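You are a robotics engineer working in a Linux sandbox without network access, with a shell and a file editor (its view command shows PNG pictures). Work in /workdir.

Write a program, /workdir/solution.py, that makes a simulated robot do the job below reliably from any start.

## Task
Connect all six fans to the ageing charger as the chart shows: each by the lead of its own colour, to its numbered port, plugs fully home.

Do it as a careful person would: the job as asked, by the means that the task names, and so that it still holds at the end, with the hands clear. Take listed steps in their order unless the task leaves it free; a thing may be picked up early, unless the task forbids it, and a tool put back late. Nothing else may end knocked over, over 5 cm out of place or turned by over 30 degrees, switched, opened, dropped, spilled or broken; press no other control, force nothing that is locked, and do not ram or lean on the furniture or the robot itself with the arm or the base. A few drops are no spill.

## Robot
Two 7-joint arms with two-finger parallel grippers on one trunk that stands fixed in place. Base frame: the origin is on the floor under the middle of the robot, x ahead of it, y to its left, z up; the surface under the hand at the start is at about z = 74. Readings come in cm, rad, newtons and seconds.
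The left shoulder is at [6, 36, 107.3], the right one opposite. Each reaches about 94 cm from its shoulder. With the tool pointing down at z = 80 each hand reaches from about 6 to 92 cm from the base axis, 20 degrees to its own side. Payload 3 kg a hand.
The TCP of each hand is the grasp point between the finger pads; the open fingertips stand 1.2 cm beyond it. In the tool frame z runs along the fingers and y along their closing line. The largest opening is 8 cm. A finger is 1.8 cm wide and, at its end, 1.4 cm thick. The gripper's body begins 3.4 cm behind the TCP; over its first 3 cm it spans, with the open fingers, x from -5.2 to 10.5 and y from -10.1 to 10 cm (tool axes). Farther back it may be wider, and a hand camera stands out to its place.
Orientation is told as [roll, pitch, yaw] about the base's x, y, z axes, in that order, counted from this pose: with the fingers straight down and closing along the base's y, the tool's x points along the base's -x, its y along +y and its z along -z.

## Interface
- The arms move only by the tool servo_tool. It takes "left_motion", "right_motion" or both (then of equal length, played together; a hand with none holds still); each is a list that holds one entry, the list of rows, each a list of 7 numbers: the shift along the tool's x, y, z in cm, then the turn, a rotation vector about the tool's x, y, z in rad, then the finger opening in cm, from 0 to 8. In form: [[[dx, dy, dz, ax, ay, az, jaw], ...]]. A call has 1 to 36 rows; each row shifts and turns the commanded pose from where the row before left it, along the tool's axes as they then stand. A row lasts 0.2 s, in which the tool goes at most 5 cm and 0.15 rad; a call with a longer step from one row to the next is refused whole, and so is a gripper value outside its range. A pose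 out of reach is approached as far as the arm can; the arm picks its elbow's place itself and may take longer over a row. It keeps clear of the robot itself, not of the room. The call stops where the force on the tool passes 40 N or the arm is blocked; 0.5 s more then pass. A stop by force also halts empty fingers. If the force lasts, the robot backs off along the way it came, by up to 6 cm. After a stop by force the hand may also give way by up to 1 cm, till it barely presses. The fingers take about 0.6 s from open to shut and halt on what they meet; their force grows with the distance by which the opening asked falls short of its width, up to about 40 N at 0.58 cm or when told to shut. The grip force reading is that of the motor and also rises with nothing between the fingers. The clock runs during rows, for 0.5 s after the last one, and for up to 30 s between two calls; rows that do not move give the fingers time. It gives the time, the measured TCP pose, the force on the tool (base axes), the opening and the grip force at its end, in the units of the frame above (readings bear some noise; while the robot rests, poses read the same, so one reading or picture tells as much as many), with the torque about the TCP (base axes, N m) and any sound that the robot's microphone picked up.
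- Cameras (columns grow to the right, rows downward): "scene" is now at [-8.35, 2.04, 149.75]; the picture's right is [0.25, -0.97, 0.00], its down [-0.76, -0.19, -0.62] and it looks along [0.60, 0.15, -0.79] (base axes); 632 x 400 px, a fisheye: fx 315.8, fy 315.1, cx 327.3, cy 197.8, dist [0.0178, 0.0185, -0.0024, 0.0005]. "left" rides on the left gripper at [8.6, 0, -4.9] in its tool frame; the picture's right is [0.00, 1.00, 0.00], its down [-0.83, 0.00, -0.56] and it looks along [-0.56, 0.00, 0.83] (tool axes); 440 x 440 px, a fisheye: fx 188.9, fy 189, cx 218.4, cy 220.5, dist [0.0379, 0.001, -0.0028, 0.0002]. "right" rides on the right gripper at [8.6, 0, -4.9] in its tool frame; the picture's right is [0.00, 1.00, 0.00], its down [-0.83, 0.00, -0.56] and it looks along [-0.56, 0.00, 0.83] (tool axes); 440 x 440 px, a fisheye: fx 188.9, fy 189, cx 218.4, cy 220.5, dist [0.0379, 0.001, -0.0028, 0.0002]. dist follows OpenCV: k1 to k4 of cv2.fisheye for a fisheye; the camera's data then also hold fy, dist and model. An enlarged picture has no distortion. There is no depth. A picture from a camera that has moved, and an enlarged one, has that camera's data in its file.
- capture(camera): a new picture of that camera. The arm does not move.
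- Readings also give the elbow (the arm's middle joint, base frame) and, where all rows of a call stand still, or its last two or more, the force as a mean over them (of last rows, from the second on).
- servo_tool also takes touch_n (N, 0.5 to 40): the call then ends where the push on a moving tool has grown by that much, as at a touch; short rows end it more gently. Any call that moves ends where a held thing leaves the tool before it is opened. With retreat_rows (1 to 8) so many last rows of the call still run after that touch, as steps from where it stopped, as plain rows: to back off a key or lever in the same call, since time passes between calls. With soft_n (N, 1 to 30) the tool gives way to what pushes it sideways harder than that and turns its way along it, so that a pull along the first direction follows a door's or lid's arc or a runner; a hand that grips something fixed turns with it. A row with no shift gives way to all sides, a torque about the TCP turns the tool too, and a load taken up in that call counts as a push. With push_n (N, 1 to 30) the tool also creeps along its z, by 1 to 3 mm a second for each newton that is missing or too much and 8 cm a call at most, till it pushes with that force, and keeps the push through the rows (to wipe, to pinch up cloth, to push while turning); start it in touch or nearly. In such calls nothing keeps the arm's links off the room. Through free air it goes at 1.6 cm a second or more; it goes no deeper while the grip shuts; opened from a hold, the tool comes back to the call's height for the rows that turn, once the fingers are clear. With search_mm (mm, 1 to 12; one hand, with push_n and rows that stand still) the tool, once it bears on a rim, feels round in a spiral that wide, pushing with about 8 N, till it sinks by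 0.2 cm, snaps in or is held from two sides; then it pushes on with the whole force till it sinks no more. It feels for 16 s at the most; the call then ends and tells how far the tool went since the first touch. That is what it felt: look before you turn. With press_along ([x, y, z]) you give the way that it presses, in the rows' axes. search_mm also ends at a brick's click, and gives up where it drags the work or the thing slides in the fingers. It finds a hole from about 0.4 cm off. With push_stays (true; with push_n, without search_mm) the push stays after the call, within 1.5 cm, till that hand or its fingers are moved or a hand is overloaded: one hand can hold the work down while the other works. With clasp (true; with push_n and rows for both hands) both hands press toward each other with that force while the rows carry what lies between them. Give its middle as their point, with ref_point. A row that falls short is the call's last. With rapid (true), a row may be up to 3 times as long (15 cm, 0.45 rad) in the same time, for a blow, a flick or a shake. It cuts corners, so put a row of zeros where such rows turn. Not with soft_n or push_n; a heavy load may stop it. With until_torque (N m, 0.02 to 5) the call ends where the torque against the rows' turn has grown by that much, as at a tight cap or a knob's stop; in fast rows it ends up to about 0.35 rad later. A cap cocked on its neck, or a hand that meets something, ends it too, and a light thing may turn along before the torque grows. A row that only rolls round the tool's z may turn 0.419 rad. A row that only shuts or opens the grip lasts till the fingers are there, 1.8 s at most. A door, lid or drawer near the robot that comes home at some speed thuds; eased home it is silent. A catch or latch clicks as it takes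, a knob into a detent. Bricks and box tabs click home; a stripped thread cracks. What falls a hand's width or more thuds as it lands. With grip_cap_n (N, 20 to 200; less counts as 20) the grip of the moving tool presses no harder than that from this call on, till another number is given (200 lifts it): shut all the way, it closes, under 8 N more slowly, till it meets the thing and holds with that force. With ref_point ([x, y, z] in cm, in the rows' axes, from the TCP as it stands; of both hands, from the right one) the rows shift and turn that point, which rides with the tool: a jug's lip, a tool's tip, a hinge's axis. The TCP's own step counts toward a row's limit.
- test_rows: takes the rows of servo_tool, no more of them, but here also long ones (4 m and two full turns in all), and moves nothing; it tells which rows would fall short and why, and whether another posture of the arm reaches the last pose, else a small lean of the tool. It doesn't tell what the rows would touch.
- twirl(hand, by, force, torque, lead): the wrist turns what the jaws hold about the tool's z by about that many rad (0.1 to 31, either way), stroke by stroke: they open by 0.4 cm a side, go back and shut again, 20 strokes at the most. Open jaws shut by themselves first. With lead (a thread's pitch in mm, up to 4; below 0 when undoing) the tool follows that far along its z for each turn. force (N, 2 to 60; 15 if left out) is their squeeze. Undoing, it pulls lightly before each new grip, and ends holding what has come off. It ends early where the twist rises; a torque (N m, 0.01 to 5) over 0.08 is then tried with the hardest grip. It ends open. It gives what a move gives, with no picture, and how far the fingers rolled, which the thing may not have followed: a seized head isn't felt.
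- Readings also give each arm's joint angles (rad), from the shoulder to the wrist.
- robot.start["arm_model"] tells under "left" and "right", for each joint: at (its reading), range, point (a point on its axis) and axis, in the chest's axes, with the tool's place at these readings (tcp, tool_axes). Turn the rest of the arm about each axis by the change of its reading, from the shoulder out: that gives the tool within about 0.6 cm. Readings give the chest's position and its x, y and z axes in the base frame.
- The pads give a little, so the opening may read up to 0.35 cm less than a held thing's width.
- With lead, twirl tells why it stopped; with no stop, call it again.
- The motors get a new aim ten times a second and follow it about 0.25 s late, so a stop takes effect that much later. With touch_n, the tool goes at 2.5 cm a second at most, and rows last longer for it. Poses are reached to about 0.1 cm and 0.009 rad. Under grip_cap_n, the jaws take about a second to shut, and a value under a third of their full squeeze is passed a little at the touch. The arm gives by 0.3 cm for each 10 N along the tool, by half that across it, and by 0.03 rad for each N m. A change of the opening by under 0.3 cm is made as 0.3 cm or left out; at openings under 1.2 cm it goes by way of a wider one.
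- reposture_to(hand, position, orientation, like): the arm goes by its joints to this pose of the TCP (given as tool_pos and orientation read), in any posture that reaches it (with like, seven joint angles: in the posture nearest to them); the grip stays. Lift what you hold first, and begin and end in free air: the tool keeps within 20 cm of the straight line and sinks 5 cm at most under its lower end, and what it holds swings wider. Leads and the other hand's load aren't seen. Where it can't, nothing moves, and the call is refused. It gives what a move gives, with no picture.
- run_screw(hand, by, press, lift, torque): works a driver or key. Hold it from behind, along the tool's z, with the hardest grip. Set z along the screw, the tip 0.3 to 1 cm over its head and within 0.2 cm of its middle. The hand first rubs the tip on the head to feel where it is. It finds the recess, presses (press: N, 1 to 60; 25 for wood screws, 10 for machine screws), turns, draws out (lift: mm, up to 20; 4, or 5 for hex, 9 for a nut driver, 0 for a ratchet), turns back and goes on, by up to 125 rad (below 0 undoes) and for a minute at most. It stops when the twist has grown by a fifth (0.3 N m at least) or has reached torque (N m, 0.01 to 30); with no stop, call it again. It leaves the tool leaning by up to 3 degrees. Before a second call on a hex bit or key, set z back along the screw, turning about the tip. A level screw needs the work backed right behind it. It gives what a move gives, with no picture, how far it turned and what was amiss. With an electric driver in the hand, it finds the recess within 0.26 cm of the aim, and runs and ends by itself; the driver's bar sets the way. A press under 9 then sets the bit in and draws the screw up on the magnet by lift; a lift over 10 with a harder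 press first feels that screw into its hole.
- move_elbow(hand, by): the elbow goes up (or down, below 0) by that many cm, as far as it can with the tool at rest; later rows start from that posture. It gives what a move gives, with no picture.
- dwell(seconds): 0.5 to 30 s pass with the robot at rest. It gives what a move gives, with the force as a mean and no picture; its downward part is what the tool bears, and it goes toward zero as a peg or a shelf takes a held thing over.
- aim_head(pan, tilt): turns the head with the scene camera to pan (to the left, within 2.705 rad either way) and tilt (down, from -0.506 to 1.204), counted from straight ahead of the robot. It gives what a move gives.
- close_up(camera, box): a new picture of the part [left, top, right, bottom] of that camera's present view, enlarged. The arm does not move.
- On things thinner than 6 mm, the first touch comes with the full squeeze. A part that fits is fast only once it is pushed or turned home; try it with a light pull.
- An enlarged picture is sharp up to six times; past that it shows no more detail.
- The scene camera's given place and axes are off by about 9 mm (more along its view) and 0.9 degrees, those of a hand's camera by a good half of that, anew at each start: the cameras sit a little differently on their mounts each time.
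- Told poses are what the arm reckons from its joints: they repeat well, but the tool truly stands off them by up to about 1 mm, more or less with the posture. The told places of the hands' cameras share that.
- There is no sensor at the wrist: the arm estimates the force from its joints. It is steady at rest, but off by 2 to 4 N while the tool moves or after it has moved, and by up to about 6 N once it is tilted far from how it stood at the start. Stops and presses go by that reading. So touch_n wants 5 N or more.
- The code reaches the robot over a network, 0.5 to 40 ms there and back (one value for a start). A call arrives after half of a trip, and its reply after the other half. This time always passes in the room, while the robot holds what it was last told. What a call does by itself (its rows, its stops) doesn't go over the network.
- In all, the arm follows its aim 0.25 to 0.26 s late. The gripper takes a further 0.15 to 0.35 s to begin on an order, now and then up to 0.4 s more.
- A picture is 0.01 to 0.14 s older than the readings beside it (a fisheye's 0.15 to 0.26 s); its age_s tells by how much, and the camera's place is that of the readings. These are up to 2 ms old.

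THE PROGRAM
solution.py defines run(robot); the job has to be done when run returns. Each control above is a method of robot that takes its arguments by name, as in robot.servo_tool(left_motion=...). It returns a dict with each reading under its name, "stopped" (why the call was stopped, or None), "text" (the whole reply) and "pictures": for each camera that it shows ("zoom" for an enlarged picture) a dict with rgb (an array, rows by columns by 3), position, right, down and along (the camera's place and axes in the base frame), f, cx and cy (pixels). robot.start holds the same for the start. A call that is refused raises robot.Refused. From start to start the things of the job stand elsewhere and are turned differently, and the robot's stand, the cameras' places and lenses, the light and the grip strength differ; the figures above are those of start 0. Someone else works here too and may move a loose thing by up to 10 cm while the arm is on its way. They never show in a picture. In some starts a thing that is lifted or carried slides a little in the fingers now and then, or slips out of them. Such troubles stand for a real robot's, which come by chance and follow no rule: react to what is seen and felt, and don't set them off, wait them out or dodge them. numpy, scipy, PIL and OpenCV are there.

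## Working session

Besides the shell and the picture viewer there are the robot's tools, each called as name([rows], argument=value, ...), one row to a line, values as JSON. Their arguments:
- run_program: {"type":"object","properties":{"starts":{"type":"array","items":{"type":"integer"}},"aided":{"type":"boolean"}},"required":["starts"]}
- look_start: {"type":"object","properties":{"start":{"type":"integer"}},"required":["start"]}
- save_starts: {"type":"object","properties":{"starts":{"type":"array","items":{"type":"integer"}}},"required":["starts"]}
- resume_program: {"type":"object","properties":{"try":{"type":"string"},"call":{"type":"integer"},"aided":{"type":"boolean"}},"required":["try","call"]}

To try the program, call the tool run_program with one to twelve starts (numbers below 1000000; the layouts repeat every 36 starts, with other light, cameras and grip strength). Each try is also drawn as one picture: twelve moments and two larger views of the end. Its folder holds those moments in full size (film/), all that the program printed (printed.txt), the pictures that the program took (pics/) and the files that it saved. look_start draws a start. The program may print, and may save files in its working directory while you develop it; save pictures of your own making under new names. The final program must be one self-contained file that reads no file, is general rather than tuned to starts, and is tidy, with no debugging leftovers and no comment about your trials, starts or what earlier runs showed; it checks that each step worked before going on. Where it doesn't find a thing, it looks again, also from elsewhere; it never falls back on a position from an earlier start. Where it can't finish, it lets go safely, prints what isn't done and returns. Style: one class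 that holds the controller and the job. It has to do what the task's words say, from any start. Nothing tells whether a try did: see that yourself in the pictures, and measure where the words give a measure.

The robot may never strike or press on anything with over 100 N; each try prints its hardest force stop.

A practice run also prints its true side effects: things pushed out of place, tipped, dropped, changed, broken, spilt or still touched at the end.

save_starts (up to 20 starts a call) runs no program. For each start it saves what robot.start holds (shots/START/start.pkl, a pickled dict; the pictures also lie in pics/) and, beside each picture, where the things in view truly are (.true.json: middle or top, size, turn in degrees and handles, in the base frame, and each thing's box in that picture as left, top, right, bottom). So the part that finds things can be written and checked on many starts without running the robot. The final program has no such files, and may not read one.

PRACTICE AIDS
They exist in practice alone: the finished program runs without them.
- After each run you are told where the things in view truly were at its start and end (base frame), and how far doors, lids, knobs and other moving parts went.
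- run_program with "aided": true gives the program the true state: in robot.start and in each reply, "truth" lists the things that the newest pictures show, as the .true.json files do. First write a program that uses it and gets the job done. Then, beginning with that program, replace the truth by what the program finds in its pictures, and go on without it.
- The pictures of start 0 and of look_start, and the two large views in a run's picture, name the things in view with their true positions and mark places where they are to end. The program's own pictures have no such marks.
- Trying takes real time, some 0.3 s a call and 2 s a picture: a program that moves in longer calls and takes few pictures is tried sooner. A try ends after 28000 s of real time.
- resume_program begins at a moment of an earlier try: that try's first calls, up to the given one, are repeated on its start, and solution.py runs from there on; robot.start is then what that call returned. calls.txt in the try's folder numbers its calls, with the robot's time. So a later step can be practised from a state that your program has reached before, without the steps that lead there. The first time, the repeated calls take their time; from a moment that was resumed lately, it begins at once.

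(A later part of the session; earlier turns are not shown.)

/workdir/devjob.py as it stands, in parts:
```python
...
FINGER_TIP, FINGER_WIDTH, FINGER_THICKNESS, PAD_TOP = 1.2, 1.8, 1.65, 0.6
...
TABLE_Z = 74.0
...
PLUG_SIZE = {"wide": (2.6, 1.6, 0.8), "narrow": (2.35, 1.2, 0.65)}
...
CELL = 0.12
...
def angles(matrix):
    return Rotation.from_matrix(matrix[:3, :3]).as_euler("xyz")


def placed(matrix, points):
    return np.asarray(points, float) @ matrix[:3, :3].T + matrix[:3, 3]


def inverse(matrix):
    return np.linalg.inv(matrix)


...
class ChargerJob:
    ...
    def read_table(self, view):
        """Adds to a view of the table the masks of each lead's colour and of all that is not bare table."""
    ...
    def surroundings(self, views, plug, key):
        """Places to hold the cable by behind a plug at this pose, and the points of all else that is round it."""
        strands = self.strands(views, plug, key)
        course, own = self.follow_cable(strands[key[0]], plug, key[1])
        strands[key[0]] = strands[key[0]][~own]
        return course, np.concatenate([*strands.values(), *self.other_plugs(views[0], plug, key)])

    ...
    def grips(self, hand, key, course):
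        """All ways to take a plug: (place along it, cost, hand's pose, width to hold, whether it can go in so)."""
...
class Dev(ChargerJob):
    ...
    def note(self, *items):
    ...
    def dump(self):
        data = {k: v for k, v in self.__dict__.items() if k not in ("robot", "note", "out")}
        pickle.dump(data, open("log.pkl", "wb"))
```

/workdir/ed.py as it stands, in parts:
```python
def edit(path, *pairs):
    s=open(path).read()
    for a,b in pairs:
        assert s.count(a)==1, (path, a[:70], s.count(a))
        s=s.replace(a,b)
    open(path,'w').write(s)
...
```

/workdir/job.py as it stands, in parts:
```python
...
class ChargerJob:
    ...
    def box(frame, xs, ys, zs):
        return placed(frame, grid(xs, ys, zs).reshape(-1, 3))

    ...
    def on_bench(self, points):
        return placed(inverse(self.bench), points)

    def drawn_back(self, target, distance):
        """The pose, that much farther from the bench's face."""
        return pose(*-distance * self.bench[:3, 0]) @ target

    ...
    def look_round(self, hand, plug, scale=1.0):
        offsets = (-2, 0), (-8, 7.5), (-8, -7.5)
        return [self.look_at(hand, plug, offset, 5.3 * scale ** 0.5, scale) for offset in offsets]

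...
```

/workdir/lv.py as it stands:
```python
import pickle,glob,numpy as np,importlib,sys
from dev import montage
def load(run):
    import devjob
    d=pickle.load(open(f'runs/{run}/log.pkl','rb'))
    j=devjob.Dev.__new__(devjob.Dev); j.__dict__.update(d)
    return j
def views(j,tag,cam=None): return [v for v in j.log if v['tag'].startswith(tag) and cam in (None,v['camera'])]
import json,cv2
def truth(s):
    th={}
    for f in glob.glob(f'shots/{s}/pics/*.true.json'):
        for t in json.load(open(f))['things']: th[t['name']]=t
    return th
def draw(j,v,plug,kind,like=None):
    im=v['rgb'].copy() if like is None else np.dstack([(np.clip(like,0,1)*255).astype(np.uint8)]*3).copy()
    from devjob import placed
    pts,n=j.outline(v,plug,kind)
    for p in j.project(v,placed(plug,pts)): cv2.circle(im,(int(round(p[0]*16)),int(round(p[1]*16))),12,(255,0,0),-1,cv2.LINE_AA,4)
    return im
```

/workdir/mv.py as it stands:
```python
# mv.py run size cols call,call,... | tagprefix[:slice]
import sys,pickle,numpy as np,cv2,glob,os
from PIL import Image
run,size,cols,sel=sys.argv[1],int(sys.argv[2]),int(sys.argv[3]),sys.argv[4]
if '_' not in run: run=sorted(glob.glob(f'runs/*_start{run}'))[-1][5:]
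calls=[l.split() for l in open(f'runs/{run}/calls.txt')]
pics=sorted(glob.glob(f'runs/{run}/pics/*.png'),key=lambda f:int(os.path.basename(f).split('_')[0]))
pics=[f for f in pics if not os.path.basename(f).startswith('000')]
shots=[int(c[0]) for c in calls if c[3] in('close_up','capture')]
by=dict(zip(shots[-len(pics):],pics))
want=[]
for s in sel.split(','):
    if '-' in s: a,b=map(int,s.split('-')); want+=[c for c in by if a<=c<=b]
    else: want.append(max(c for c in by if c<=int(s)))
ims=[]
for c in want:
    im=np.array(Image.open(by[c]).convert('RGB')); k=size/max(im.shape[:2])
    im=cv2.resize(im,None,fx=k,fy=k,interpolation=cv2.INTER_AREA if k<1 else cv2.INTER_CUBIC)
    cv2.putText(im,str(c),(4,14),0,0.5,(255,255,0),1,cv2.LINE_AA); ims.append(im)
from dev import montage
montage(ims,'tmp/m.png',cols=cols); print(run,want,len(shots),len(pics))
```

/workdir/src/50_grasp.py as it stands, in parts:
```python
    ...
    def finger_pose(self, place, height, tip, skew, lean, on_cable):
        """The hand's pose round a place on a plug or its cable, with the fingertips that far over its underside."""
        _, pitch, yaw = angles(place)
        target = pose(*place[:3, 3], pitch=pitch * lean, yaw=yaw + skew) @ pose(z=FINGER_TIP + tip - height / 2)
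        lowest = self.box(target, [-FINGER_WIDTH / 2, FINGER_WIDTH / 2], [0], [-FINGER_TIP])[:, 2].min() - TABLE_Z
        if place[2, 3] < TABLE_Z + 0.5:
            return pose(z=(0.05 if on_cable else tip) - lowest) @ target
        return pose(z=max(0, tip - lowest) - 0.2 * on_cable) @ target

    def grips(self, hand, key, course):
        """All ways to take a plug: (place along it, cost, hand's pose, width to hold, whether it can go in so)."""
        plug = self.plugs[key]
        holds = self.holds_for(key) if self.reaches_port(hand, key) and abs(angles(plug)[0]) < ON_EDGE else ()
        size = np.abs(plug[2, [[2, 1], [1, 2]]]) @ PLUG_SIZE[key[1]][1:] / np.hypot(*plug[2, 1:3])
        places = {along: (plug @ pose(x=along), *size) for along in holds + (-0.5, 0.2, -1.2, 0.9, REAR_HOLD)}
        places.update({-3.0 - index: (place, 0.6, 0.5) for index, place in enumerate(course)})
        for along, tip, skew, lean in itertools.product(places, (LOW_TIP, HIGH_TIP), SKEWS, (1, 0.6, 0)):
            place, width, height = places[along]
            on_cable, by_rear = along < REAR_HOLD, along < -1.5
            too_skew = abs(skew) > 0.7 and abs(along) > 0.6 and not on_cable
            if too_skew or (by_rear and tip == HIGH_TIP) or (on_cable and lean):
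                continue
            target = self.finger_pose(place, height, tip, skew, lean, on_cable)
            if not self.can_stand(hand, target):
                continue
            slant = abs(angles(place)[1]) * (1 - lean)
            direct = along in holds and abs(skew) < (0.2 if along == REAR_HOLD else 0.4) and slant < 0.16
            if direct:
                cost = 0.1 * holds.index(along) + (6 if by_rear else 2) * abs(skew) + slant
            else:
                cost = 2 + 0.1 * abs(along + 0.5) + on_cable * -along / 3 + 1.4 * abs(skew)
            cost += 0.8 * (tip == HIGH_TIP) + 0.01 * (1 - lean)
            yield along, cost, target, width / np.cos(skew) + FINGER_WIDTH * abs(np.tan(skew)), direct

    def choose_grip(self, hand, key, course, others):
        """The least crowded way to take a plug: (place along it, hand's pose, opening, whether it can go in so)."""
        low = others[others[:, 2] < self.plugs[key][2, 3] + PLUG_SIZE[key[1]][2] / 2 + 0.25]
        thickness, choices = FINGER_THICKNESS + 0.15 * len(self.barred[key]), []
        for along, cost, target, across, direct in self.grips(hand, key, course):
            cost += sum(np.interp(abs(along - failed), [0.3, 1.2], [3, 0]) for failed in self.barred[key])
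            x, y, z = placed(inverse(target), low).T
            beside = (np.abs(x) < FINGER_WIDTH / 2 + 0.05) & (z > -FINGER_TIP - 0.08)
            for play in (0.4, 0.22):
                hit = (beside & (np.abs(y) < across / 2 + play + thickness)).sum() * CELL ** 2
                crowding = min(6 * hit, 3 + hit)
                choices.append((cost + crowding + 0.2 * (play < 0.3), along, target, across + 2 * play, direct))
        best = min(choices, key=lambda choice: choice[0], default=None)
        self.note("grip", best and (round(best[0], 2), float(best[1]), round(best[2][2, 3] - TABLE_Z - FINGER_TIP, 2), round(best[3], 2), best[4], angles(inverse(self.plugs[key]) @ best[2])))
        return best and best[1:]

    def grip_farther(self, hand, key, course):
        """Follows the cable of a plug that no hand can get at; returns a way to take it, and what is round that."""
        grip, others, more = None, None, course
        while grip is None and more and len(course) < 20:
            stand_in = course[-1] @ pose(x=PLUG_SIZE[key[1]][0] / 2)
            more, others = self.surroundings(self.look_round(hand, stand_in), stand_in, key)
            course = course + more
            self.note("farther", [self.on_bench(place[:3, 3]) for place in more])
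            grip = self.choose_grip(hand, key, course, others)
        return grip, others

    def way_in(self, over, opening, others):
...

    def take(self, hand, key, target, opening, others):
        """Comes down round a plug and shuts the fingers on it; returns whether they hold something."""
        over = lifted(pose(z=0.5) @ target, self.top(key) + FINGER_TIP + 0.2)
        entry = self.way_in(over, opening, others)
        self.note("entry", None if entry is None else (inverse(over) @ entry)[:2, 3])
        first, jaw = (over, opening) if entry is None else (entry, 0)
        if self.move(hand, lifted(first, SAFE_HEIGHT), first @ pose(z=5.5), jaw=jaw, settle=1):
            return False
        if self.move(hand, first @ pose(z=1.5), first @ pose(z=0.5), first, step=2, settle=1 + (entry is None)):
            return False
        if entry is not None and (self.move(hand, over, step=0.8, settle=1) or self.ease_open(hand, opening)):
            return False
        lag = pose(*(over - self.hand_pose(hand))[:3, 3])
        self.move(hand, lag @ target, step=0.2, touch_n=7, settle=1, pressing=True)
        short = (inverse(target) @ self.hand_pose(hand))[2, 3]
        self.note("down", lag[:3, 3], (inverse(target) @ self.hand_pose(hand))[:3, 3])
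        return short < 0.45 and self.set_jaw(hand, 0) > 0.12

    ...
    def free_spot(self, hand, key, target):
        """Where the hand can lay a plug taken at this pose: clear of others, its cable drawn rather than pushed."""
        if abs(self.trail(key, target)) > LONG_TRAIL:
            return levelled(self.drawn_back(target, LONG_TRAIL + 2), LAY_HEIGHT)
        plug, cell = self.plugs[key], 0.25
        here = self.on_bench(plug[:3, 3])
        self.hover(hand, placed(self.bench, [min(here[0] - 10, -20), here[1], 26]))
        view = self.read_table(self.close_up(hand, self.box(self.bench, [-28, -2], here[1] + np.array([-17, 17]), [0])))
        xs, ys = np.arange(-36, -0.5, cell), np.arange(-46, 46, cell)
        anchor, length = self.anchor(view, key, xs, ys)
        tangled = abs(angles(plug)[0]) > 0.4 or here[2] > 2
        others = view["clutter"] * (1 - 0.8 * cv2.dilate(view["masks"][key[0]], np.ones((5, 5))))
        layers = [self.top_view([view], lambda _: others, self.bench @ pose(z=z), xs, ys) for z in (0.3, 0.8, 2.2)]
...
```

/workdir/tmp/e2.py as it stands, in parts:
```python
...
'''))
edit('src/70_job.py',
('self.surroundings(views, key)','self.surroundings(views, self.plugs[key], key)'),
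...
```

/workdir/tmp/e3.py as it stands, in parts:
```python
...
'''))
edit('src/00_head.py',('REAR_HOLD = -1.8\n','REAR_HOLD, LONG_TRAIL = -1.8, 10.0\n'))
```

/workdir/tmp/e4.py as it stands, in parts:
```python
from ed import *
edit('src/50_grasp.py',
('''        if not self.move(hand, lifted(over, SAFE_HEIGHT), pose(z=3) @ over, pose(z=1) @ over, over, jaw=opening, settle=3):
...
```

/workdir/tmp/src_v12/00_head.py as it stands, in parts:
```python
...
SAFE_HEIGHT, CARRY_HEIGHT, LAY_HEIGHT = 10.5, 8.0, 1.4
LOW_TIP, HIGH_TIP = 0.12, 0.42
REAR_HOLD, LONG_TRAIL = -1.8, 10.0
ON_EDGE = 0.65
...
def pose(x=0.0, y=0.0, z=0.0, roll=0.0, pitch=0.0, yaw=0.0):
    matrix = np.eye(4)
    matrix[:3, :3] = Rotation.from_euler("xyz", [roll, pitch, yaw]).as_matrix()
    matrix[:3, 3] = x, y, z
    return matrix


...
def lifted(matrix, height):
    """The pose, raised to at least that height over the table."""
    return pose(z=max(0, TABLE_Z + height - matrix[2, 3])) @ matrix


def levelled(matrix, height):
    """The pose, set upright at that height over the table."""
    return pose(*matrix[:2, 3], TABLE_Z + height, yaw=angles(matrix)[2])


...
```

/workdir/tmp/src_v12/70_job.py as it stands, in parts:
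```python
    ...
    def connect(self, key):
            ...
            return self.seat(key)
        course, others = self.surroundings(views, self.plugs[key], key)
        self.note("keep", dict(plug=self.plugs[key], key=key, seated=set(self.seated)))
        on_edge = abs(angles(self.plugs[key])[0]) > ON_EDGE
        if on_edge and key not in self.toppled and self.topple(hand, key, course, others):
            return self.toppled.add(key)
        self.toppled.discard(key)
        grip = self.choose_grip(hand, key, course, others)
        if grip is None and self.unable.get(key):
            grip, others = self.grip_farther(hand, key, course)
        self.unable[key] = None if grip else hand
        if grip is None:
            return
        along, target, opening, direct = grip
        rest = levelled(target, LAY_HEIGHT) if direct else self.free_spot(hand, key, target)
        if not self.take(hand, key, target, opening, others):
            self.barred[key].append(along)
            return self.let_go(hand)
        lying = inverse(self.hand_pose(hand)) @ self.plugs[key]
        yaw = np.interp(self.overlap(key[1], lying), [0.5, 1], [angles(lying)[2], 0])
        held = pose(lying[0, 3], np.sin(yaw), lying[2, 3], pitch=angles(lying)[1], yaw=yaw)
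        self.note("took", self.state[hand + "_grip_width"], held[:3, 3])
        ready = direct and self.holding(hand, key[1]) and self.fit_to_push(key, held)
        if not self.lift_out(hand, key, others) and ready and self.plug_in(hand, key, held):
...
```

```bash
cd /workdir && cat > tmp/choices.py <<'EOF'
import sys
from lv import *
from devjob import *
def setup(run,call):
    j=load(run); j.note=lambda *a:None
    idx=[i for i,v in enumerate(j.log) if v['call']==call][0]
    v=j.log[idx]; vs=j.log[idx-2:idx+1]
    key,plug=v['key'],v['plug']; j.seated=v['seated']; j.bench=v['bench']
    j.plugs={key:plug}; j.barred=collections.defaultdict(list)
    j.active=v['camera']
    for w in vs: j.read_table(w)
    return j,vs,key,plug
def table(j,hand,key,course,others,n=8,f=lambda hit:min(6*hit,3+hit)):
    low = others[others[:, 2] < j.plugs[key][2, 3] + PLUG_SIZE[key[1]][2] / 2 + 0.25]
    ch=[]
    for along,cost,target,across,direct in j.grips(hand,key,course):
        x,y,z=placed(inverse(target),low).T
        beside=(np.abs(x)<FINGER_WIDTH/2+0.05)&(z>-FINGER_TIP-0.08)
        for play in (0.4,0.22):
            hit=(beside&(np.abs(y)<across/2+play+FINGER_THICKNESS)).sum()*CELL**2
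            inside=(beside&(np.abs(y)<across/2+play)).sum()*CELL**2
            ch.append((round(cost+f(hit)+0.2*(play<0.3),2),round(cost,2),round(hit,2),round(inside,2),along,round(target[2,3]-TABLE_Z-FINGER_TIP,2),round(angles(inverse(j.plugs[key])@target)[2],2),play,bool(direct)))
    ch.sort()
    for c in ch[:n]: print('   ',[float(x) for x in c])
if __name__=='__main__':
  for a in sys.argv[1:]:
    run,call=a.split(':')
    j,vs,key,plug=setup(run,int(call))
    course,others=j.surroundings(vs,plug,key)
    print(a,key,len(course))
    table(j,j.active,key,course,others,5)
    print('  --')
    table(j,j.active,key,course,others,5,lambda hit:min(9*hit,4+hit))
EOF
PYTHONPATH=$PYTHONPATH:. python3 tmp/choices.py 070_start69:262 070_start105:291 068_start523:194 068_start521:151 068_start515:206 068_start521:264 068_start557:228; python3 mv.py 070_start69 420 3 260-262
```

```text
070_start69:262 ('yellow', 'wide') 2
    [2.85, 0.0, 0.48, 0.48, -1.8, 0.13, -0.0, 0.4, 1.0]
    [2.86, 0.01, 0.48, 0.48, -1.8, 0.13, -0.0, 0.4, 1.0]
    [2.87, 0.02, 0.48, 0.48, -1.8, 0.12, -0.0, 0.4, 1.0]
    [2.87, 2.87, 0.0, 0.0, 0.2, 0.43, -0.0, 0.4, 0.0]
    [2.87, 2.87, 0.0, 0.0, 0.2, 0.43, -0.0, 0.4, 0.0]
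  --
    [2.87, 2.87, 0.0, 0.0, 0.2, 0.43, -0.0, 0.4, 0.0]
    [2.87, 2.87, 0.0, 0.0, 0.2, 0.43, -0.0, 0.4, 0.0]
    [2.88, 2.88, 0.0, 0.0, 0.2, 0.42, -0.0, 0.4, 0.0]
    [2.94, 2.94, 0.0, 0.0, 0.9, 0.43, -0.0, 0.4, 0.0]
    [2.94, 2.94, 0.0, 0.0, 0.9, 0.43, -0.0, 0.4, 0.0]
070_start105:291 ('yellow', 'wide') 3
    [2.76, 0.0, 0.46, 0.46, -1.8, 0.13, -0.0, 0.4, 1.0]
    [2.78, 0.01, 0.46, 0.46, -1.8, 0.13, -0.0, 0.4, 1.0]
    [2.79, 0.03, 0.46, 0.46, -1.8, 0.12, -0.0, 0.4, 1.0]
    [2.96, 0.0, 0.46, 0.37, -1.8, 0.13, -0.0, 0.22, 1.0]
    [2.98, 0.01, 0.46, 0.37, -1.8, 0.13, -0.0, 0.22, 1.0]
  --
    [3.39, 2.87, 0.06, 0.06, 0.2, 0.43, -0.0, 0.4, 0.0]
    [3.39, 2.87, 0.06, 0.06, 0.2, 0.43, -0.0, 0.4, 0.0]
    [3.4, 2.88, 0.06, 0.06, 0.2, 0.42, -0.0, 0.4, 0.0]
    [3.46, 2.94, 0.06, 0.06, 0.9, 0.43, -0.0, 0.4, 0.0]
    [3.46, 2.94, 0.06, 0.06, 0.9, 0.43, -0.0, 0.4, 0.0]
068_start523:194 ('blue', 'wide') 1
    [4.05, 0.0, 1.05, 0.55, -1.8, 0.13, 0.0, 0.4, 1.0]
    [4.06, 0.01, 1.05, 0.55, -1.8, 0.13, 0.0, 0.4, 1.0]
    [4.07, 0.02, 1.05, 0.55, -1.8, 0.12, 0.0, 0.4, 1.0]
    [4.25, 0.0, 1.05, 0.46, -1.8, 0.13, 0.0, 0.22, 1.0]
    [4.26, 0.01, 1.05, 0.46, -1.8, 0.13, 0.0, 0.22, 1.0]
  --
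    [5.05, 0.0, 1.05, 0.55, -1.8, 0.13, 0.0, 0.4, 1.0]
    [5.06, 0.01, 1.05, 0.55, -1.8, 0.13, 0.0, 0.4, 1.0]
    [5.07, 0.02, 1.05, 0.55, -1.8, 0.12, 0.0, 0.4, 1.0]
    [5.25, 0.0, 1.05, 0.46, -1.8, 0.13, 0.0, 0.22, 1.0]
    [5.26, 0.01, 1.05, 0.46, -1.8, 0.13, 0.0, 0.22, 1.0]
068_start521:151 ('blue', 'wide') 4
    [2.51, 0.0, 0.42, 0.0, -1.8, 0.13, 0.0, 0.4, 1.0]
    [2.51, 0.01, 0.42, 0.0, -1.8, 0.12, 0.0, 0.4, 1.0]
    [2.52, 0.02, 0.42, 0.0, -1.8, 0.12, 0.0, 0.4, 1.0]
    [2.71, 0.0, 0.42, 0.0, -1.8, 0.13, 0.0, 0.22, 1.0]
    [2.71, 0.01, 0.42, 0.0, -1.8, 0.12, 0.0, 0.22, 1.0]
  --
    [2.8, 2.8, 0.0, 0.0, -0.5, 0.42, 0.0, 0.4, 0.0]
    [2.8, 2.8, 0.0, 0.0, -0.5, 0.43, 0.0, 0.4, 0.0]
    [2.81, 2.81, 0.0, 0.0, -0.5, 0.42, 0.0, 0.4, 0.0]
    [2.87, 2.87, 0.0, 0.0, -1.2, 0.42, 0.0, 0.4, 0.0]
    [2.87, 2.87, 0.0, 0.0, -1.2, 0.43, 0.0, 0.4, 0.0]
068_start515:206 ('blue', 'wide') 5
    [2.71, 0.0, 0.42, 0.0, -1.8, 0.13, -0.0, 0.22, 1.0]
    [2.72, 0.01, 0.42, 0.0, -1.8, 0.13, 0.0, 0.22, 1.0]
    [2.73, 0.02, 0.42, 0.0, -1.8, 0.12, 0.0, 0.22, 1.0]
    [3.02, 0.0, 0.5, 0.0, -1.8, 0.13, -0.0, 0.4, 1.0]
    [3.03, 0.01, 0.5, 0.0, -1.8, 0.13, 0.0, 0.4, 1.0]
  --
    [3.13, 2.87, 0.03, 0.0, 0.2, 0.43, -0.0, 0.4, 0.0]
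    [3.13, 2.87, 0.03, 0.0, 0.2, 0.43, 0.0, 0.4, 0.0]
    [3.14, 2.88, 0.03, 0.0, 0.2, 0.42, 0.0, 0.4, 0.0]
    [3.19, 2.8, 0.04, 0.0, -0.5, 0.43, -0.0, 0.4, 0.0]
    [3.19, 2.8, 0.04, 0.0, -0.5, 0.43, 0.0, 0.4, 0.0]
068_start521:264 ('purple', 'narrow') 5
    [3.6, 1.15, 0.37, 0.0, -0.1, 0.42, -0.0, 0.22, 1.0]
    [4.56, 4.13, 0.07, 0.04, -5.0, 0.05, 0.03, 0.4, 0.0]
    [4.56, 4.56, 0.0, 0.0, -6.0, 0.05, 0.38, 0.4, 0.0]
    [4.6, 4.34, 0.04, 0.04, -5.0, 0.05, 0.18, 0.4, 0.0]
    [4.64, 0.9, 0.59, 0.0, -0.4, 0.46, -0.0, 0.22, 1.0]
  --
    [4.56, 4.56, 0.0, 0.0, -6.0, 0.05, 0.38, 0.4, 0.0]
    [4.72, 1.15, 0.37, 0.0, -0.1, 0.42, -0.0, 0.22, 1.0]
    [4.73, 4.34, 0.04, 0.04, -5.0, 0.05, 0.18, 0.4, 0.0]
    [4.76, 4.56, 0.0, 0.0, -6.0, 0.05, 0.38, 0.22, 0.0]
    [4.77, 4.13, 0.07, 0.04, -5.0, 0.05, 0.03, 0.4, 0.0]
068_start557:228 ('purple', 'narrow') 5
    [4.76, 0.9, 0.66, 0.0, -0.4, 0.43, 0.0, 0.22, 1.0]
    [4.77, 0.91, 0.66, 0.0, -0.4, 0.42, 0.0, 0.22, 1.0]
    [4.78, 0.92, 0.66, 0.0, -0.4, 0.42, 0.0, 0.22, 1.0]
    [4.92, 0.9, 1.02, 0.0, -0.4, 0.43, 0.0, 0.4, 1.0]
    [4.93, 0.91, 1.02, 0.0, -0.4, 0.42, 0.0, 0.4, 1.0]
  --
    [4.99, 4.99, 0.0, 0.0, -7.0, 0.05, 0.36, 0.4, 0.0]
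    [5.16, 4.77, 0.04, 0.04, -6.0, 0.05, 0.22, 0.4, 0.0]
    [5.19, 4.99, 0.0, 0.0, -7.0, 0.05, 0.36, 0.22, 0.0]
    [5.2, 5.2, 0.0, 0.0, -7.0, 0.05, 0.21, 0.4, 0.0]
    [5.2, 5.2, 0.0, 0.0, -7.0, 0.05, 0.51, 0.4, 0.0]
070_start69 [260, 262] 153 153
```

View /workdir/tmp/m.png

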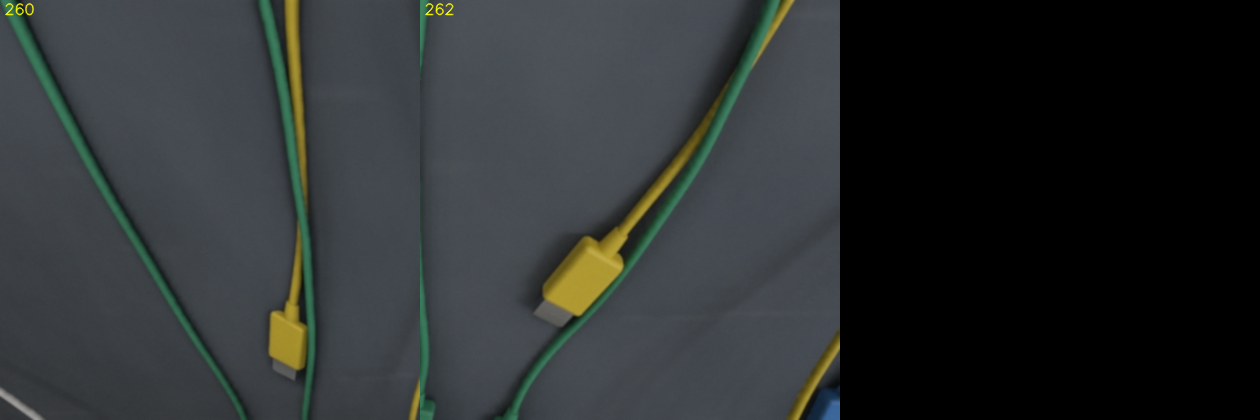

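```bash
cd /workdir && cat > tmp/collect.py <<'EOF'
# gather (plug, course, others) for all logged grips with cost > 0.8
import sys,re,glob,pickle
from multiprocessing import Pool
from lv import *
from devjob import *
def one(d):
    run=d[5:]; out=[]
    t=open(d+'/notes.txt').read()
    calls=[int(c) for c,cost in re.findall(r"#(\d+) grip \(np.float64\(([\d.]+)\)",t) if float(cost)>0.6]
    if not calls: return out
    j=load(run); j.note=lambda *a:None
    for call in calls:
        idx=[i for i,v in enumerate(j.log) if v['call']==call]
        if not idx or 'plug' not in j.log[idx[0]]: continue
        idx=idx[0]; v=j.log[idx]; vs=j.log[idx-2:idx+1]
        key,plug=v['key'],v['plug']; j.seated=v['seated']; j.bench=v['bench']
        j.plugs={key:plug}
        for w in vs: j.read_table(w)
        course,others=j.surroundings(vs,plug,key)
        out.append(dict(run=run,call=call,key=key,plug=plug,seated=j.seated,bench=j.bench,hand=v['camera'],course=course,others=others,ports=j.ports,shoulders=j.shoulders))
    return out
if __name__=='__main__':
    ds=[d for d in sorted(glob.glob('runs/0*_start*')) if int(d[5:8]) in (45,61,68,70) and glob.glob(d+'/log.pkl')]
    with Pool(4) as p: res=sum(p.map(one,ds),[])
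    pickle.dump(res,open('tmp/gripcases.pkl','wb')); print(len(ds),len(res))
EOF
nproc; time PYTHONPATH=$PYTHONPATH:. timeout 560 python3 tmp/collect.py
```

```text
2
44 264
real	1m6.510s
user	2m0.303s
sys	0m6.887s
```

```bash
cd /workdir && cat > tmp/cmp.py <<'EOF'
import pickle,re
from multiprocessing import Pool
from lv import *
from devjob import *
cases=pickle.load(open('tmp/gripcases.pkl','rb'))
j=load('070_start69'); j.note=lambda *a:None
def choices(c):
    key=c['key']; j.plugs={key:c['plug']}; j.seated=c['seated']; j.bench=c['bench']; j.ports=c['ports']; j.shoulders=c['shoulders']
    others=c['others']; out=[]
    top=j.plugs[key][2, 3] + PLUG_SIZE[key[1]][2] / 2 + 0.25
    for along,cost,target,across,direct in j.grips(c['hand'],key,c['course']):
        x,y,z=placed(inverse(target),others).T
        for play in (0.4,0.22):
            r=[]
            for low in (others[:,2]<top,(others[:,2]<top)|(z<-0.3)):
                beside=low&(np.abs(x)<FINGER_WIDTH/2+0.05)&(z>-FINGER_TIP-0.08)
                r+=[(beside&(np.abs(y)<across/2+play+FINGER_THICKNESS)).sum()*CELL**2,(beside&(np.abs(y)<across/2+play)).sum()*CELL**2]
            out.append((cost+0.2*(play<0.3),*r,along,target[2,3]-TABLE_Z-FINGER_TIP,angles(inverse(j.plugs[key])@target)[2],play,direct))
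    return np.array(out,float)
if __name__=='__main__':
    with Pool(2) as p: res=p.map(choices,cases)
    pickle.dump(res,open('tmp/gripchoices.pkl','wb'))
EOF
time PYTHONPATH=$PYTHONPATH:. timeout 560 python3 tmp/cmp.py
cat > tmp/cmp2.py <<'EOF'
import pickle,re,numpy as np
np.set_printoptions(precision=2,suppress=True,linewidth=200)
cases=pickle.load(open('tmp/gripcases.pkl','rb')); res=pickle.load(open('tmp/gripchoices.pkl','rb'))
def outcome(c):
    t=open(f"runs/{c['run']}/notes.txt").read(); part=t[t.index(f"#{c['call']} grip"):].split('=====')[0].split(' seat ')[0]
    took=re.search(r"took ([\d.]+)",part)
    return ('S' if 'snap' in part else 'x' if not took else 'L')+(' LIMIT' if 'LIMIT' in part else '')+(' '+took.group(1) if took else '')
for c,r in zip(cases,res):
    if not len(r): continue
    old=r[:,0]+np.minimum(6*r[:,1],3+r[:,1])
    new=r[:,0]+np.minimum(6*r[:,3],3+r[:,3])+4*r[:,4]
    a,b=old.argmin(),new.argmin()
    if r[a,2]>0.03 or abs(r[a,5]-r[b,5])>0.01 or abs(r[a,6]-r[b,6])>0.1:
        print(c['run'],c['call'],c['key'],outcome(c),'|',r[a],'->',r[b] if a!=b else 'same')
EOF
python3 tmp/cmp2.py
```

```text
045_start366 229 ('white', 'wide') S 1.5 | [ 0.    0.26  0.23  0.26  0.23 -1.8   0.3  -0.    0.4   1.  ] -> same
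045_start377 283 ('purple', 'narrow') L LIMIT 0.25 | [ 1.56  0.17  0.13  0.22  0.17 -0.1   0.7   0.2   0.4   1.  ] -> [ 1.76  0.17  0.03  0.22  0.04 -0.1   0.7   0.2   0.22  1.  ]
045_start377 358 ('purple', 'wide') S 1.51 | [ 0.8   0.39  0.01  1.4   0.19 -1.1   0.84 -0.    0.4   1.  ] -> [ 0.4   0.73  0.    1.15  0.   -1.8   0.69 -0.    0.4   1.  ]
045_start378 263 ('blue', 'wide') L 1.5 | [ 2.8   0.09  0.06  0.09  0.06 -0.5   0.42 -0.    0.4   0.  ] -> [2.88 0.09 0.01 0.09 0.01 0.2  0.42 0.   0.4  0.  ]
045_start379 87 ('blue', 'narrow') S 1.08 | [ 1.    0.17  0.07  0.63  0.35 -1.2   0.43  0.    0.4   1.  ] -> [ 3.69  0.    0.    0.    0.   -4.    0.05 -0.02  0.4   0.  ]
045_start379 686 ('yellow', 'wide') L 0.24 | [ 5.41  0.    0.    0.19  0.17 -7.    1.43 -0.94  0.4   0.  ] -> [ 5.75  0.    0.    0.04  0.04 -6.    1.47 -1.02  0.4   0.  ]
045_start379 958 ('yellow', 'wide') x | [ 4.1   0.    0.    0.12  0.1  -3.    3.5   0.03  0.4   0.  ] -> [ 4.55  0.    0.    0.    0.   -5.    4.36 -0.03  0.4   0.  ]
045_start383 385 ('purple', 'wide') L 1.53 | [2.5  0.04 0.04 0.04 0.04 0.2  0.43 0.32 0.4  0.  ] -> same
061_start406 187 ('white', 'narrow') S 1.09 | [ 0.28  0.07  0.04  0.07  0.04 -1.2   0.34 -0.    0.4   1.  ] -> [ 0.8   0.    0.    0.    0.   -0.8   0.61 -0.    0.4   1.  ]
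061_start442 605 ('purple', 'narrow') x | [ 2.35  0.    0.    0.06  0.03 -1.8   1.36 -0.42  0.4   0.  ] -> [ 2.43  0.    0.    0.    0.   -0.5   0.82 -0.51  0.4   0.  ]
061_start451 119 ('blue', 'wide') S 1.48 | [ 0.1   1.11  0.16  1.11  0.16 -0.7   0.12 -0.    0.4   1.  ] -> [ 0.3   1.11  0.03  1.11  0.03 -0.7   0.12 -0.    0.22  1.  ]
061_start451 324 ('pink', 'wide') L 1.52 | [3.26 0.12 0.1  0.16 0.13 0.2  0.46 0.81 0.4  0.  ] -> [3.26 0.13 0.12 0.13 0.12 0.2  0.49 0.83 0.4  0.  ]
061_start478 341 ('green', 'wide') x | [ 4.98  0.    0.    0.4   0.4  -6.    2.13 -1.2   0.4   0.  ] -> [ 5.23  0.    0.    0.    0.   -4.    1.55 -1.3   0.4   0.  ]
061_start478 364 ('green', 'wide') x | [ 4.98  0.    0.    0.29  0.29 -6.    2.06 -1.18  0.4   0.  ] -> [ 5.23  0.    0.    0.    0.   -4.    1.64 -1.3   0.4   0.  ]
068_start523 194 ('blue', 'wide') L LIMIT 0.4 | [ 0.    1.05  0.55  1.05  0.55 -1.8   0.13  0.    0.4   1.  ] -> [2.94 0.37 0.03 0.37 0.03 0.9  0.43 0.   0.4  0.  ]
068_start523 214 ('blue', 'wide') L 1.5 | [2.87 0.01 0.01 0.01 0.01 0.2  0.52 0.   0.4  0.  ] -> [ 2.8   0.03  0.    0.03  0.   -0.5   0.56  0.    0.4   0.  ]
068_start550 356 ('green', 'wide') L 1.55 | [ 0.5   0.1   0.1   0.1   0.1  -1.4   0.35 -0.13  0.4   1.  ] -> [ 1.3   0.    0.    0.    0.   -1.8   0.38 -0.13  0.4   1.  ]
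068_start559 147 ('blue', 'wide') L 1.49 | [ 3.15  0.24  0.04  0.24  0.04  0.9   0.43 -0.15  0.4   0.  ] -> same
068_start586 491 ('pink', 'wide') L 1.51 | [ 1.01  0.16  0.13  0.36  0.16 -1.8   0.87 -0.15  0.4   1.  ] -> [ 2.08  0.    0.    0.01  0.   -1.2   0.73  0.01  0.4   0.  ]
068_start658 384 ('green', 'wide') x | [ 4.98  0.    0.    0.52  0.16 -6.    2.28  1.28  0.4   0.  ] -> [ 5.52  0.    0.    0.14  0.04 -5.    1.18  1.26  0.22  0.  ]
070_start105 291 ('yellow', 'wide') S 1.51 | [ 0.    0.46  0.46  0.46  0.46 -1.8   0.13 -0.    0.4   1.  ] -> [ 3.07  0.06  0.    0.06  0.    0.2   0.43 -0.    0.22  0.  ]
070_start105 322 ('green', 'narrow') x | [ 4.13  0.    0.    1.18  0.03 -5.    3.48 -0.27  0.4   0.  ] -> [ 4.8   0.    0.    0.    0.   -3.    2.24 -1.11  0.4   0.  ]
070_start105 411 ('green', 'narrow') x | [ 4.13  0.    0.    0.56  0.   -5.    3.19 -0.27  0.4   0.  ] -> [ 5.23  0.    0.    0.    0.   -4.    2.61 -0.82  0.4   0.  ]
070_start105 454 ('green', 'narrow') x | [ 4.77  0.    0.    1.18  0.22 -6.    3.22 -0.27  0.4   0.  ] -> [ 5.23  0.    0.    0.03  0.03 -4.    2.57 -0.89  0.4   0.  ]
070_start64 295 ('yellow', 'wide') S 1.51 | [ 0.    0.12  0.12  0.12  0.12 -1.8   0.12  0.    0.4   1.  ] -> same
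070_start69 262 ('yellow', 'wide') L LIMIT 1.54 | [ 0.    0.48  0.48  0.48  0.48 -1.8   0.13 -0.    0.4   1.  ] -> [ 2.87  0.    0.    0.    0.    0.2   0.43 -0.    0.4   0.  ]
real	0m43.699s
user	1m22.175s
sys	0m0.195s
```

```bash
cd /workdir && cp -r src tmp/src_v13 && cat > tmp/e1.py <<'EOF'
from ed import *
edit('src/50_grasp.py',
('''        _, pitch, yaw = angles(place)
        target = pose(*place[:3, 3], pitch=pitch * lean, yaw=yaw + skew) @ pose(z=FINGER_TIP + tip - height / 2)
        lowest = self.box(target, [-FINGER_WIDTH / 2, FINGER_WIDTH / 2], [0], [-FINGER_TIP])[:, 2].min() - TABLE_Z
        if place[2, 3] < TABLE_Z + 0.5:
            return pose(z=(0.05 if on_cable else tip) - lowest) @ target
        return pose(z=max(0, tip - lowest) - 0.2 * on_cable) @ target
''','''        _, pitch, yaw = angles(place)
        depth, least = (0.6, 0.05) if on_cable else (height / 2 - tip, tip)
        target = pose(*place[:3, 3], pitch=pitch * lean, yaw=yaw + skew) @ pose(z=FINGER_TIP - depth)
        lowest = self.box(target, [-FINGER_WIDTH / 2, FINGER_WIDTH / 2], [0], [-FINGER_TIP])[:, 2].min() - TABLE_Z
        return pose(z=least - lowest) @ target if place[2, 3] < TABLE_Z + 0.5 or lowest < least else target
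'''),
('''    def choose_grip(self, hand, key, course, others):''','''    def choose_grip(self, hand, key, course, others, foremost=np.inf):'''),
('''        low = others[others[:, 2] < self.plugs[key][2, 3] + PLUG_SIZE[key[1]][2] / 2 + 0.25]
''','''        low = others[:, 2] < self.plugs[key][2, 3] + PLUG_SIZE[key[1]][2] / 2 + 0.25
'''),
('''            cost += sum(np.interp(abs(along - failed), [0.3, 1.2], [3, 0]) for failed in self.barred[key])
            x, y, z = placed(inverse(target), low).T
            beside = (np.abs(x) < FINGER_WIDTH / 2 + 0.05) & (z > -FINGER_TIP - 0.08)
            for play in (0.4, 0.22):
                hit = (beside & (np.abs(y) < across / 2 + play + thickness)).sum() * CELL ** 2
                crowding = min(6 * hit, 3 + hit)
''','''            if along > foremost:
                continue
            cost += sum(np.interp(abs(along - failed), [0.3, 1.2], [3, 0]) for failed in self.barred[key])
            x, y, z = placed(inverse(target), others).T
            level = (low if along >= REAR_HOLD else z < -0.3) & (z > -FINGER_TIP - 0.08)
            gaps = np.abs(y[level & (np.abs(x) < FINGER_WIDTH / 2 + 0.05)]) - across / 2
            for play in (0.4, 0.22):
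                pinched, hit = ((gaps < reach).sum() * CELL ** 2 for reach in (play, play + thickness))
                crowding = min(6 * hit, 3 + hit) + 4 * pinched
'''),
('''        """Follows the cable of a plug that no hand can get at; returns a way to take it, and what is round that."""
        grip, others, more = None, None, course
        while grip is None and more and len(course) < 20:
            stand_in = course[-1] @ pose(x=PLUG_SIZE[key[1]][0] / 2)
            more, others = self.surroundings(self.look_round(hand, stand_in), stand_in, key)
            course = course + more
            self.note("farther", [self.on_bench(place[:3, 3]) for place in more])
            grip = self.choose_grip(hand, key, course, others)
        return grip, others
''','''        """Follows the cable of a plug that is hard to get at; returns a way to take it and what is round, or None."""
        more = course
        while more and len(course) < 20:
            stand_in = course[-1] @ pose(x=PLUG_SIZE[key[1]][0] / 2)
            more, others = self.surroundings(self.look_round(hand, stand_in), stand_in, key)
            course = course + more
            self.note("farther", [self.on_bench(place[:3, 3]) for place in more])
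            if grip := self.choose_grip(hand, key, course, others, CABLE_HOLD - len(course) + len(more)):
                return grip, others
        return None
'''),
('''        places.update({-3.0 - index: (place, 0.6, 0.5) for index, place in enumerate(course)})''',
 '''        places.update({CABLE_HOLD - index: (place, 0.6, 0.5) for index, place in enumerate(course)})'''),
('''    def take(self, hand, key, target, opening, others):''','''    def take(self, hand, key, along, target, opening, others):'''),
('''        over = lifted(pose(z=0.5) @ target, self.top(key) + FINGER_TIP + 0.2)''',
 '''        over = lifted(pose(z=1.1 if along < REAR_HOLD else 0.5) @ target, self.top(key) + FINGER_TIP + 0.2)'''),
('''            return levelled(self.drawn_back(target, LONG_TRAIL + 2), LAY_HEIGHT)
''','''            room = self.on_bench(target[:3, 3])[0] + 28
            return levelled(self.drawn_back(target, np.clip(room, 0, LONG_TRAIL + 2)), LAY_HEIGHT)
'''))
edit('src/00_head.py',('REAR_HOLD, LONG_TRAIL = -1.8, 10.0','REAR_HOLD, CABLE_HOLD, LONG_TRAIL = -1.8, -3.0, 10.0'))
edit('src/70_job.py',
('''        if grip is None and self.unable.get(key):
            grip, others = self.grip_farther(hand, key, course)
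''','''        if (grip is None and self.unable.get(key)) or len(self.barred[key]) % 4 == 3:
            grip, others = self.grip_farther(hand, key, course) or (grip, others)
'''),
('self.take(hand, key, target, opening, others)','self.take(hand, key, along, target, opening, others)'))
EOF
PYTHONPATH=$PYTHONPATH:. python3 tmp/e1.py && python3 mkres.py 070_start105 312 t7.py && python3 mkfinal.py
```

```text
[33, 56, 83, 110, 138, 166, 193, 228, 256, 283, 312, 359, 402, 445, 487, 521, 549, 597, 627, 635, 679, 688, 735, 749, 762, 779, 805, 831, 848]
const INTER_AREA
const TM_CCORR
const INTER_LINEAR
const MORPH_CLOSE
const TCP
1479 lines; longest 120 ; over 130: 0
```

resume_program(try="runs/070_start105", call=312)

```text
start 105: the program ran to its end; ended at 1519 s after 761 calls; force stops 0; side effects: none; picture: runs/072_start105/film.png
truly, at the start (base frame, cm): blue charge lead middle [48.3, 28.9, 74.4]; blue wide plug middle [62.3, 28.2, 74.4], turned -84.0 degrees; blue narrow plug middle [61.7, 32.1, 74.4], turned -84.0 degrees; yellow charge lead middle [44.5, 26.3, 74.2]; yellow wide plug middle [55.2, 17.3, 74.4], turned -123.0 degrees; yellow narrow plug middle [57.3, 20.7, 74.4], turned -123.0 degrees; green charge lead middle [50.5, 16.3, 74.4]; green wide plug middle [62.9, 10.5, 74.4], turned -107.0 degrees; green narrow plug middle [64.0, 14.3, 74.4], turned -107.0 degrees; purple charge lead middle [50.6, 9.3, 74.2]; purple wide plug middle [63.7, 4.6, 74.4], turned -118.0 degrees; purple narrow plug middle [61.8, 1.1, 74.4], turned -118.0 degrees; white charge lead middle [42.3, -10.7, 74.2]; white wide plug middle [56.2, -9.6, 74.4], turned -94.0 degrees; white narrow plug middle [55.9, -13.6, 74.4], turned -94.0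 degrees; pink charge lead middle [50.3, -26.3, 74.2]
truly, at the end (base frame, cm): blue charge lead middle [55.0, 17.1, 76.4]; blue wide plug middle [66.7, 6.5, 78.0], turned -90.0 degrees; blue narrow plug middle [66.8, 30.4, 79.0], turned -89.0 degrees; yellow charge lead middle [54.6, 13.3, 76.0]; yellow wide plug middle [66.8, 0.5, 78.0], turned -90.0 degrees; yellow narrow plug middle [66.9, 23.5, 79.0], turned -90.0 degrees; green charge lead middle [54.8, 11.5, 76.0]; green wide plug middle [66.7, 9.6, 78.0], turned 89.0 degrees; green narrow plug middle [66.9, 16.4, 79.0], turned 90.0 degrees; purple charge lead middle [54.7, -7.1, 75.7]; purple wide plug middle [66.7, -5.6, 78.0], turned -86.0 degrees; purple narrow plug middle [66.9, -12.6, 79.0], turned -90.0 degrees; white charge lead middle [54.8, -8.3, 75.8]; white wide plug middle [66.7, 3.5, 78.0], turned -91.0 degrees; white narrow plug middle [66.9, -19.4, 79.0], turned -90.0 degrees; pink charge lead middle [54.8, -15.3, 75.9]
All six fans are connected as the chart shows.
seated 12 attempts 19 real 1070
```

```bash
cd /workdir && python3 brief.py 072_start105
```

```text
## 072_start105
#312 green N [#314 home in True [-1.828 7.881 0.5 ]] [#316 home in True [-1.828 8.181 0.5 ]] L s1.00 @-1.9 8.2 1.1 rpy -0.9 0.4 1.3 [#322 topple -1.0 -0.432 [(False, True), (False, True)]] | g 8.2 -5.0 3.2 INDIRECT skew-0.3 anchor -10 -5 18 tangled entry 1.0 0.0 [#330 stop row 4 ( touch 7] down -0.04 0.01 0.95 [PADS 0.22 0.00]
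#354 green N [#357 home in True [-1.935 8.276 0.5 ]] L s1.00 @-2.1 8.1 1.1 rpy -1.1 0.3 1.2 [#363 topple -1.0 -0.512 [(False, True), (False, True)]] | g 11.4 -6.0 3.2 INDIRECT skew-0.3 anchor -10 -5 18 tangled entry -1.0 1.0 [#371 stop row 6 ( touch 7] down -0.09 -0.00 0.74 [PADS 0.21 0.00] 
     #386 seat white w s0.96 -0.25 0.07 -0.12 -0.09 -0.12
#395 green N [#398 home in True [-1.989 8.147 0.5 ]] L s1.00 @-2.1 8.2 1.1 rpy -1.1 0.3 1.2 [#404 topple -1.0 -0.42 [(False, True), (False, True)]] | g 14.8 -6.0 3.3 INDIRECT skew-0.2 anchor -10 -5 18 tangled entry -1.0 1.0 [#412 heard pop] w0.13 unhook-4.5 | lay -14.4 9.1 1.2 [PADS 0.21 0.00] 
     #432 seat white w s0.11 -0.42 0.35 0.04 0.01 0.04 
     #432 seat white w s0.09 -0.42 -0.16 0.12 -0.01 -0.25 
     #436 seat white w s0.12 -0.40 0.33 -0.04 -0.00 0.28 
     #436 seat white w s0.07 -0.60 -0.10 -0.05 0.05 -0.13 
     #441 seat yellow w s0.20 -0.64 -0.45 -0.01 -0.04 0.11 
     #441 seat yellow w s0.18 -0.54 -0.45 -0.08 0.12 0.07 
     #445 seat yellow w s0.10 -0.41 -0.53 -0.02 0.01 -0.02 
     #445 seat yellow w s0.13 -0.46 -0.53 -0.07 0.04 -0.03
#449 yellow W [#451 home in True [-1.6 -2.5 0.5]] R s0.92 @-1.6 -2.2 3.9 rpy -0.0 -0.0 0.4
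#457 green N [#460 home in True [-9.75 14.55 0.5 ]] L s1.00 @-9.7 14.6 0.6 rpy -0.4 0.0 1.1 | g 0.0 -0.8 0.2 w1.22 | h s1.00 0.85 -0.76 rpy -0.38 -0.01 -0.00 | lay -10.1 13.9 1.1
#480 white W [#482 home in True [-2.2 2.5 0.5]] L s0.90 @-2.2 2.4 0.4 rpy 0.0 0.0 0.2 | g 3.9 -4.0 0.1 INDIRECT anchor -20 -6 18 w0.13 unhook-1.6 | lay -15.7 7.6 1.2 [PADS 0.21 0.00] 
     #514 seat yellow w s0.72 -0.19 0.01 -0.02 -0.00 0.20
#518 white W [#520 home in True [-12.523 11.843 0.5 ]] R s0.73 @-12.6 11.7 0.7 rpy 0.1 0.2 1.4 | g 4.3 -0.5 0.8 INDIRECT skew0.2 anchor -18 -6 18 w1.48 | lay -15.2 11.3 1.2 [PADS 0.22 0.00] 
     #552 seat yellow w s0.74 -0.21 0.00 0.04 -0.01 0.17
#556 white W [#558 home in True [-14.8 12.35 0.5 ]] R s0.90 @-14.9 12.2 0.7 rpy -0.0 0.3 1.5 | g 2.5 0.9 0.3 INDIRECT anchor -17 -6 18 entry -0.0 0.0 w1.49 | lay -16.2 12.8 1.2 [PADS 0.22 0.00] 
     #595 seat yellow w s0.71 -0.17 0.02 0.04 -0.03 0.18
#599 white W [#601 home in True [-16.1 12.6 0.5]] R s0.90 @-16.2 12.5 0.7 rpy -0.0 0.3 1.6 | g 0.0 -1.8 0.9 w1.49 | h s0.93 1.82 -0.85 rpy -0.00 -0.01 0.00 | p 0.11 0.12 13N ok
#628 green W [#630 home in True [-5.025 6.27 0.5 ]] R s1.00 @-5.0 6.3 0.4 rpy -0.0 0.0 0.0 | g 0.0 -1.1 0.1 w1.49 | h s1.00 1.10 -0.89 rpy -0.00 -0.01 0.00 | p 0.09 0.09 15N ok
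#656 blue W [#659 home in True [-3.222 26.726 0.5 ]] [#661 home in True [-3.222 26.726 0.5 ]] L s0.96 @-3.2 26.7 0.7 rpy 0.0 0.2 0.4 | g 3.5 -3.0 0.7 INDIRECT skew-0.2 anchor -18 15 18 entry 0.0 -1.0 w0.13 unhook-4.5 | lay -14.7 29.4 1.2 [PADS 0.21 0.00] 
     #701 seat yellow w s0.75 -0.24 0.03 -0.04 -0.03 0.13
#705 blue W [#708 home in True [-12.9 32.9 0.5]] L s1.00 @-12.9 33.0 0.4 rpy -0.1 0.0 1.4 | g 0.0 -1.8 0.1 w1.49 | h s1.00 1.81 -0.82 rpy -0.00 -0.02 0.02 | p -0.40 0.06 21N ok
#735 green N [#737 home in True [-11.103 14.545 0.5 ]] L s1.00 @-11.1 14.6 0.8 rpy -0.6 0.2 1.4 | g 1.9 -1.6 0.6 w1.22 | h s0.60 1.61 -0.69 rpy -0.03 -0.03 -0.02 | p -0.31 -0.31 30N FAIL | lay -11.3 13.2 1.4 [PADS 0.21 0.00] 
     #783 seat yellow w s0.71 -0.21 0.01 0.05 -0.05 0.13
#787 green N [#790 home in True [-10.841 14.909 0.5 ]] L s0.99 @-10.8 14.9 0.9 rpy -0.8 0.2 1.4 [#796 topple -1.0 -1.575 [(True_, True), (False, True)]] | g 2.1 0.9 0.2 INDIRECT anchor -18 0 18 tangled w1.19 | lay -14.9 25.9 1.5 [PADS 0.09 0.00] [PADS 0.15 0.00] [PADS 0.14 0.00] [PADS 0.14 0.00] 
     #833 seat yellow w s0.71 -0.17 0.01 -0.05 -0.05 0.13
#837 green N [#840 home in True [-14.8 25. 0.5]] L s1.00 @-14.9 25.0 0.8 rpy -0.7 0.1 1.5 [#846 topple -1.0 -2.533 [(True_, True), (True_, False)]] | g 2.0 -0.5 0.3 INDIRECT anchor -16 7 18 tangled w1.24 | lay -15.0 31.5 1.5
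#859 green N [#861 home in True [-15. 31.9 0.5]] L s0.99 @-15.1 31.9 0.8 rpy -0.7 0.1 1.5 [#867 topple -1.0 -1.995 [(True_, True), (True_, True)]] [#870 stop row 8 ( touch 6] [#871 rolled [-0.019 -0.305 0.762] [-4.5 -2. 8.7]] [#872 rolled [-0.018 -0.891 0.575] [-0.7 -4.9 3.5]] [#873 rolled [ 0.048 -1.052 0.222] [-6.3 -1.4 5.8]] [PADS 0.20 0.00] [PADS 0.16 0.00] [PADS 0.17 0.00] [PADS 0.16 0.00] 
     #899 seat yellow w s0.74 -0.27 0.01 -0.06 -0.06 0.13
#903 green N [#906 home in True [-15.28 31.574 0.5 ]] L s1.00 @-15.3 31.6 0.5 rpy -0.1 0.1 1.5 | g 0.0 -0.8 0.4 w1.10 | h s1.00 0.86 -0.94 rpy -0.00 -0.02 -0.00 [#924 heard pop] | p 0.21 0.21 14N ok
#952 yellow W [#954 home in True [-3.6 -2.9 0.5]] R s0.95 @-3.6 -2.9 0.7 rpy 0.0 0.2 -0.1 | g 3.3 -3.0 0.8 INDIRECT anchor -19 8 18 entry -0.0 0.0 w0.14 unhook-0.9 | lay -12.8 -11.8 -1.1
#978 yellow W [#980 home in True [-11.65 -14.25 0.5 ]] R s0.99 @-11.7 -14.3 0.7 rpy -0.0 0.2 -1.1 | g 0.0 -1.8 0.8 w1.49 | h s1.00 1.76 -0.92 rpy -0.00 -0.01 -0.01 | p -0.24 0.06 20N ok [press whiw -0.71] [press pinw 0.12]
```

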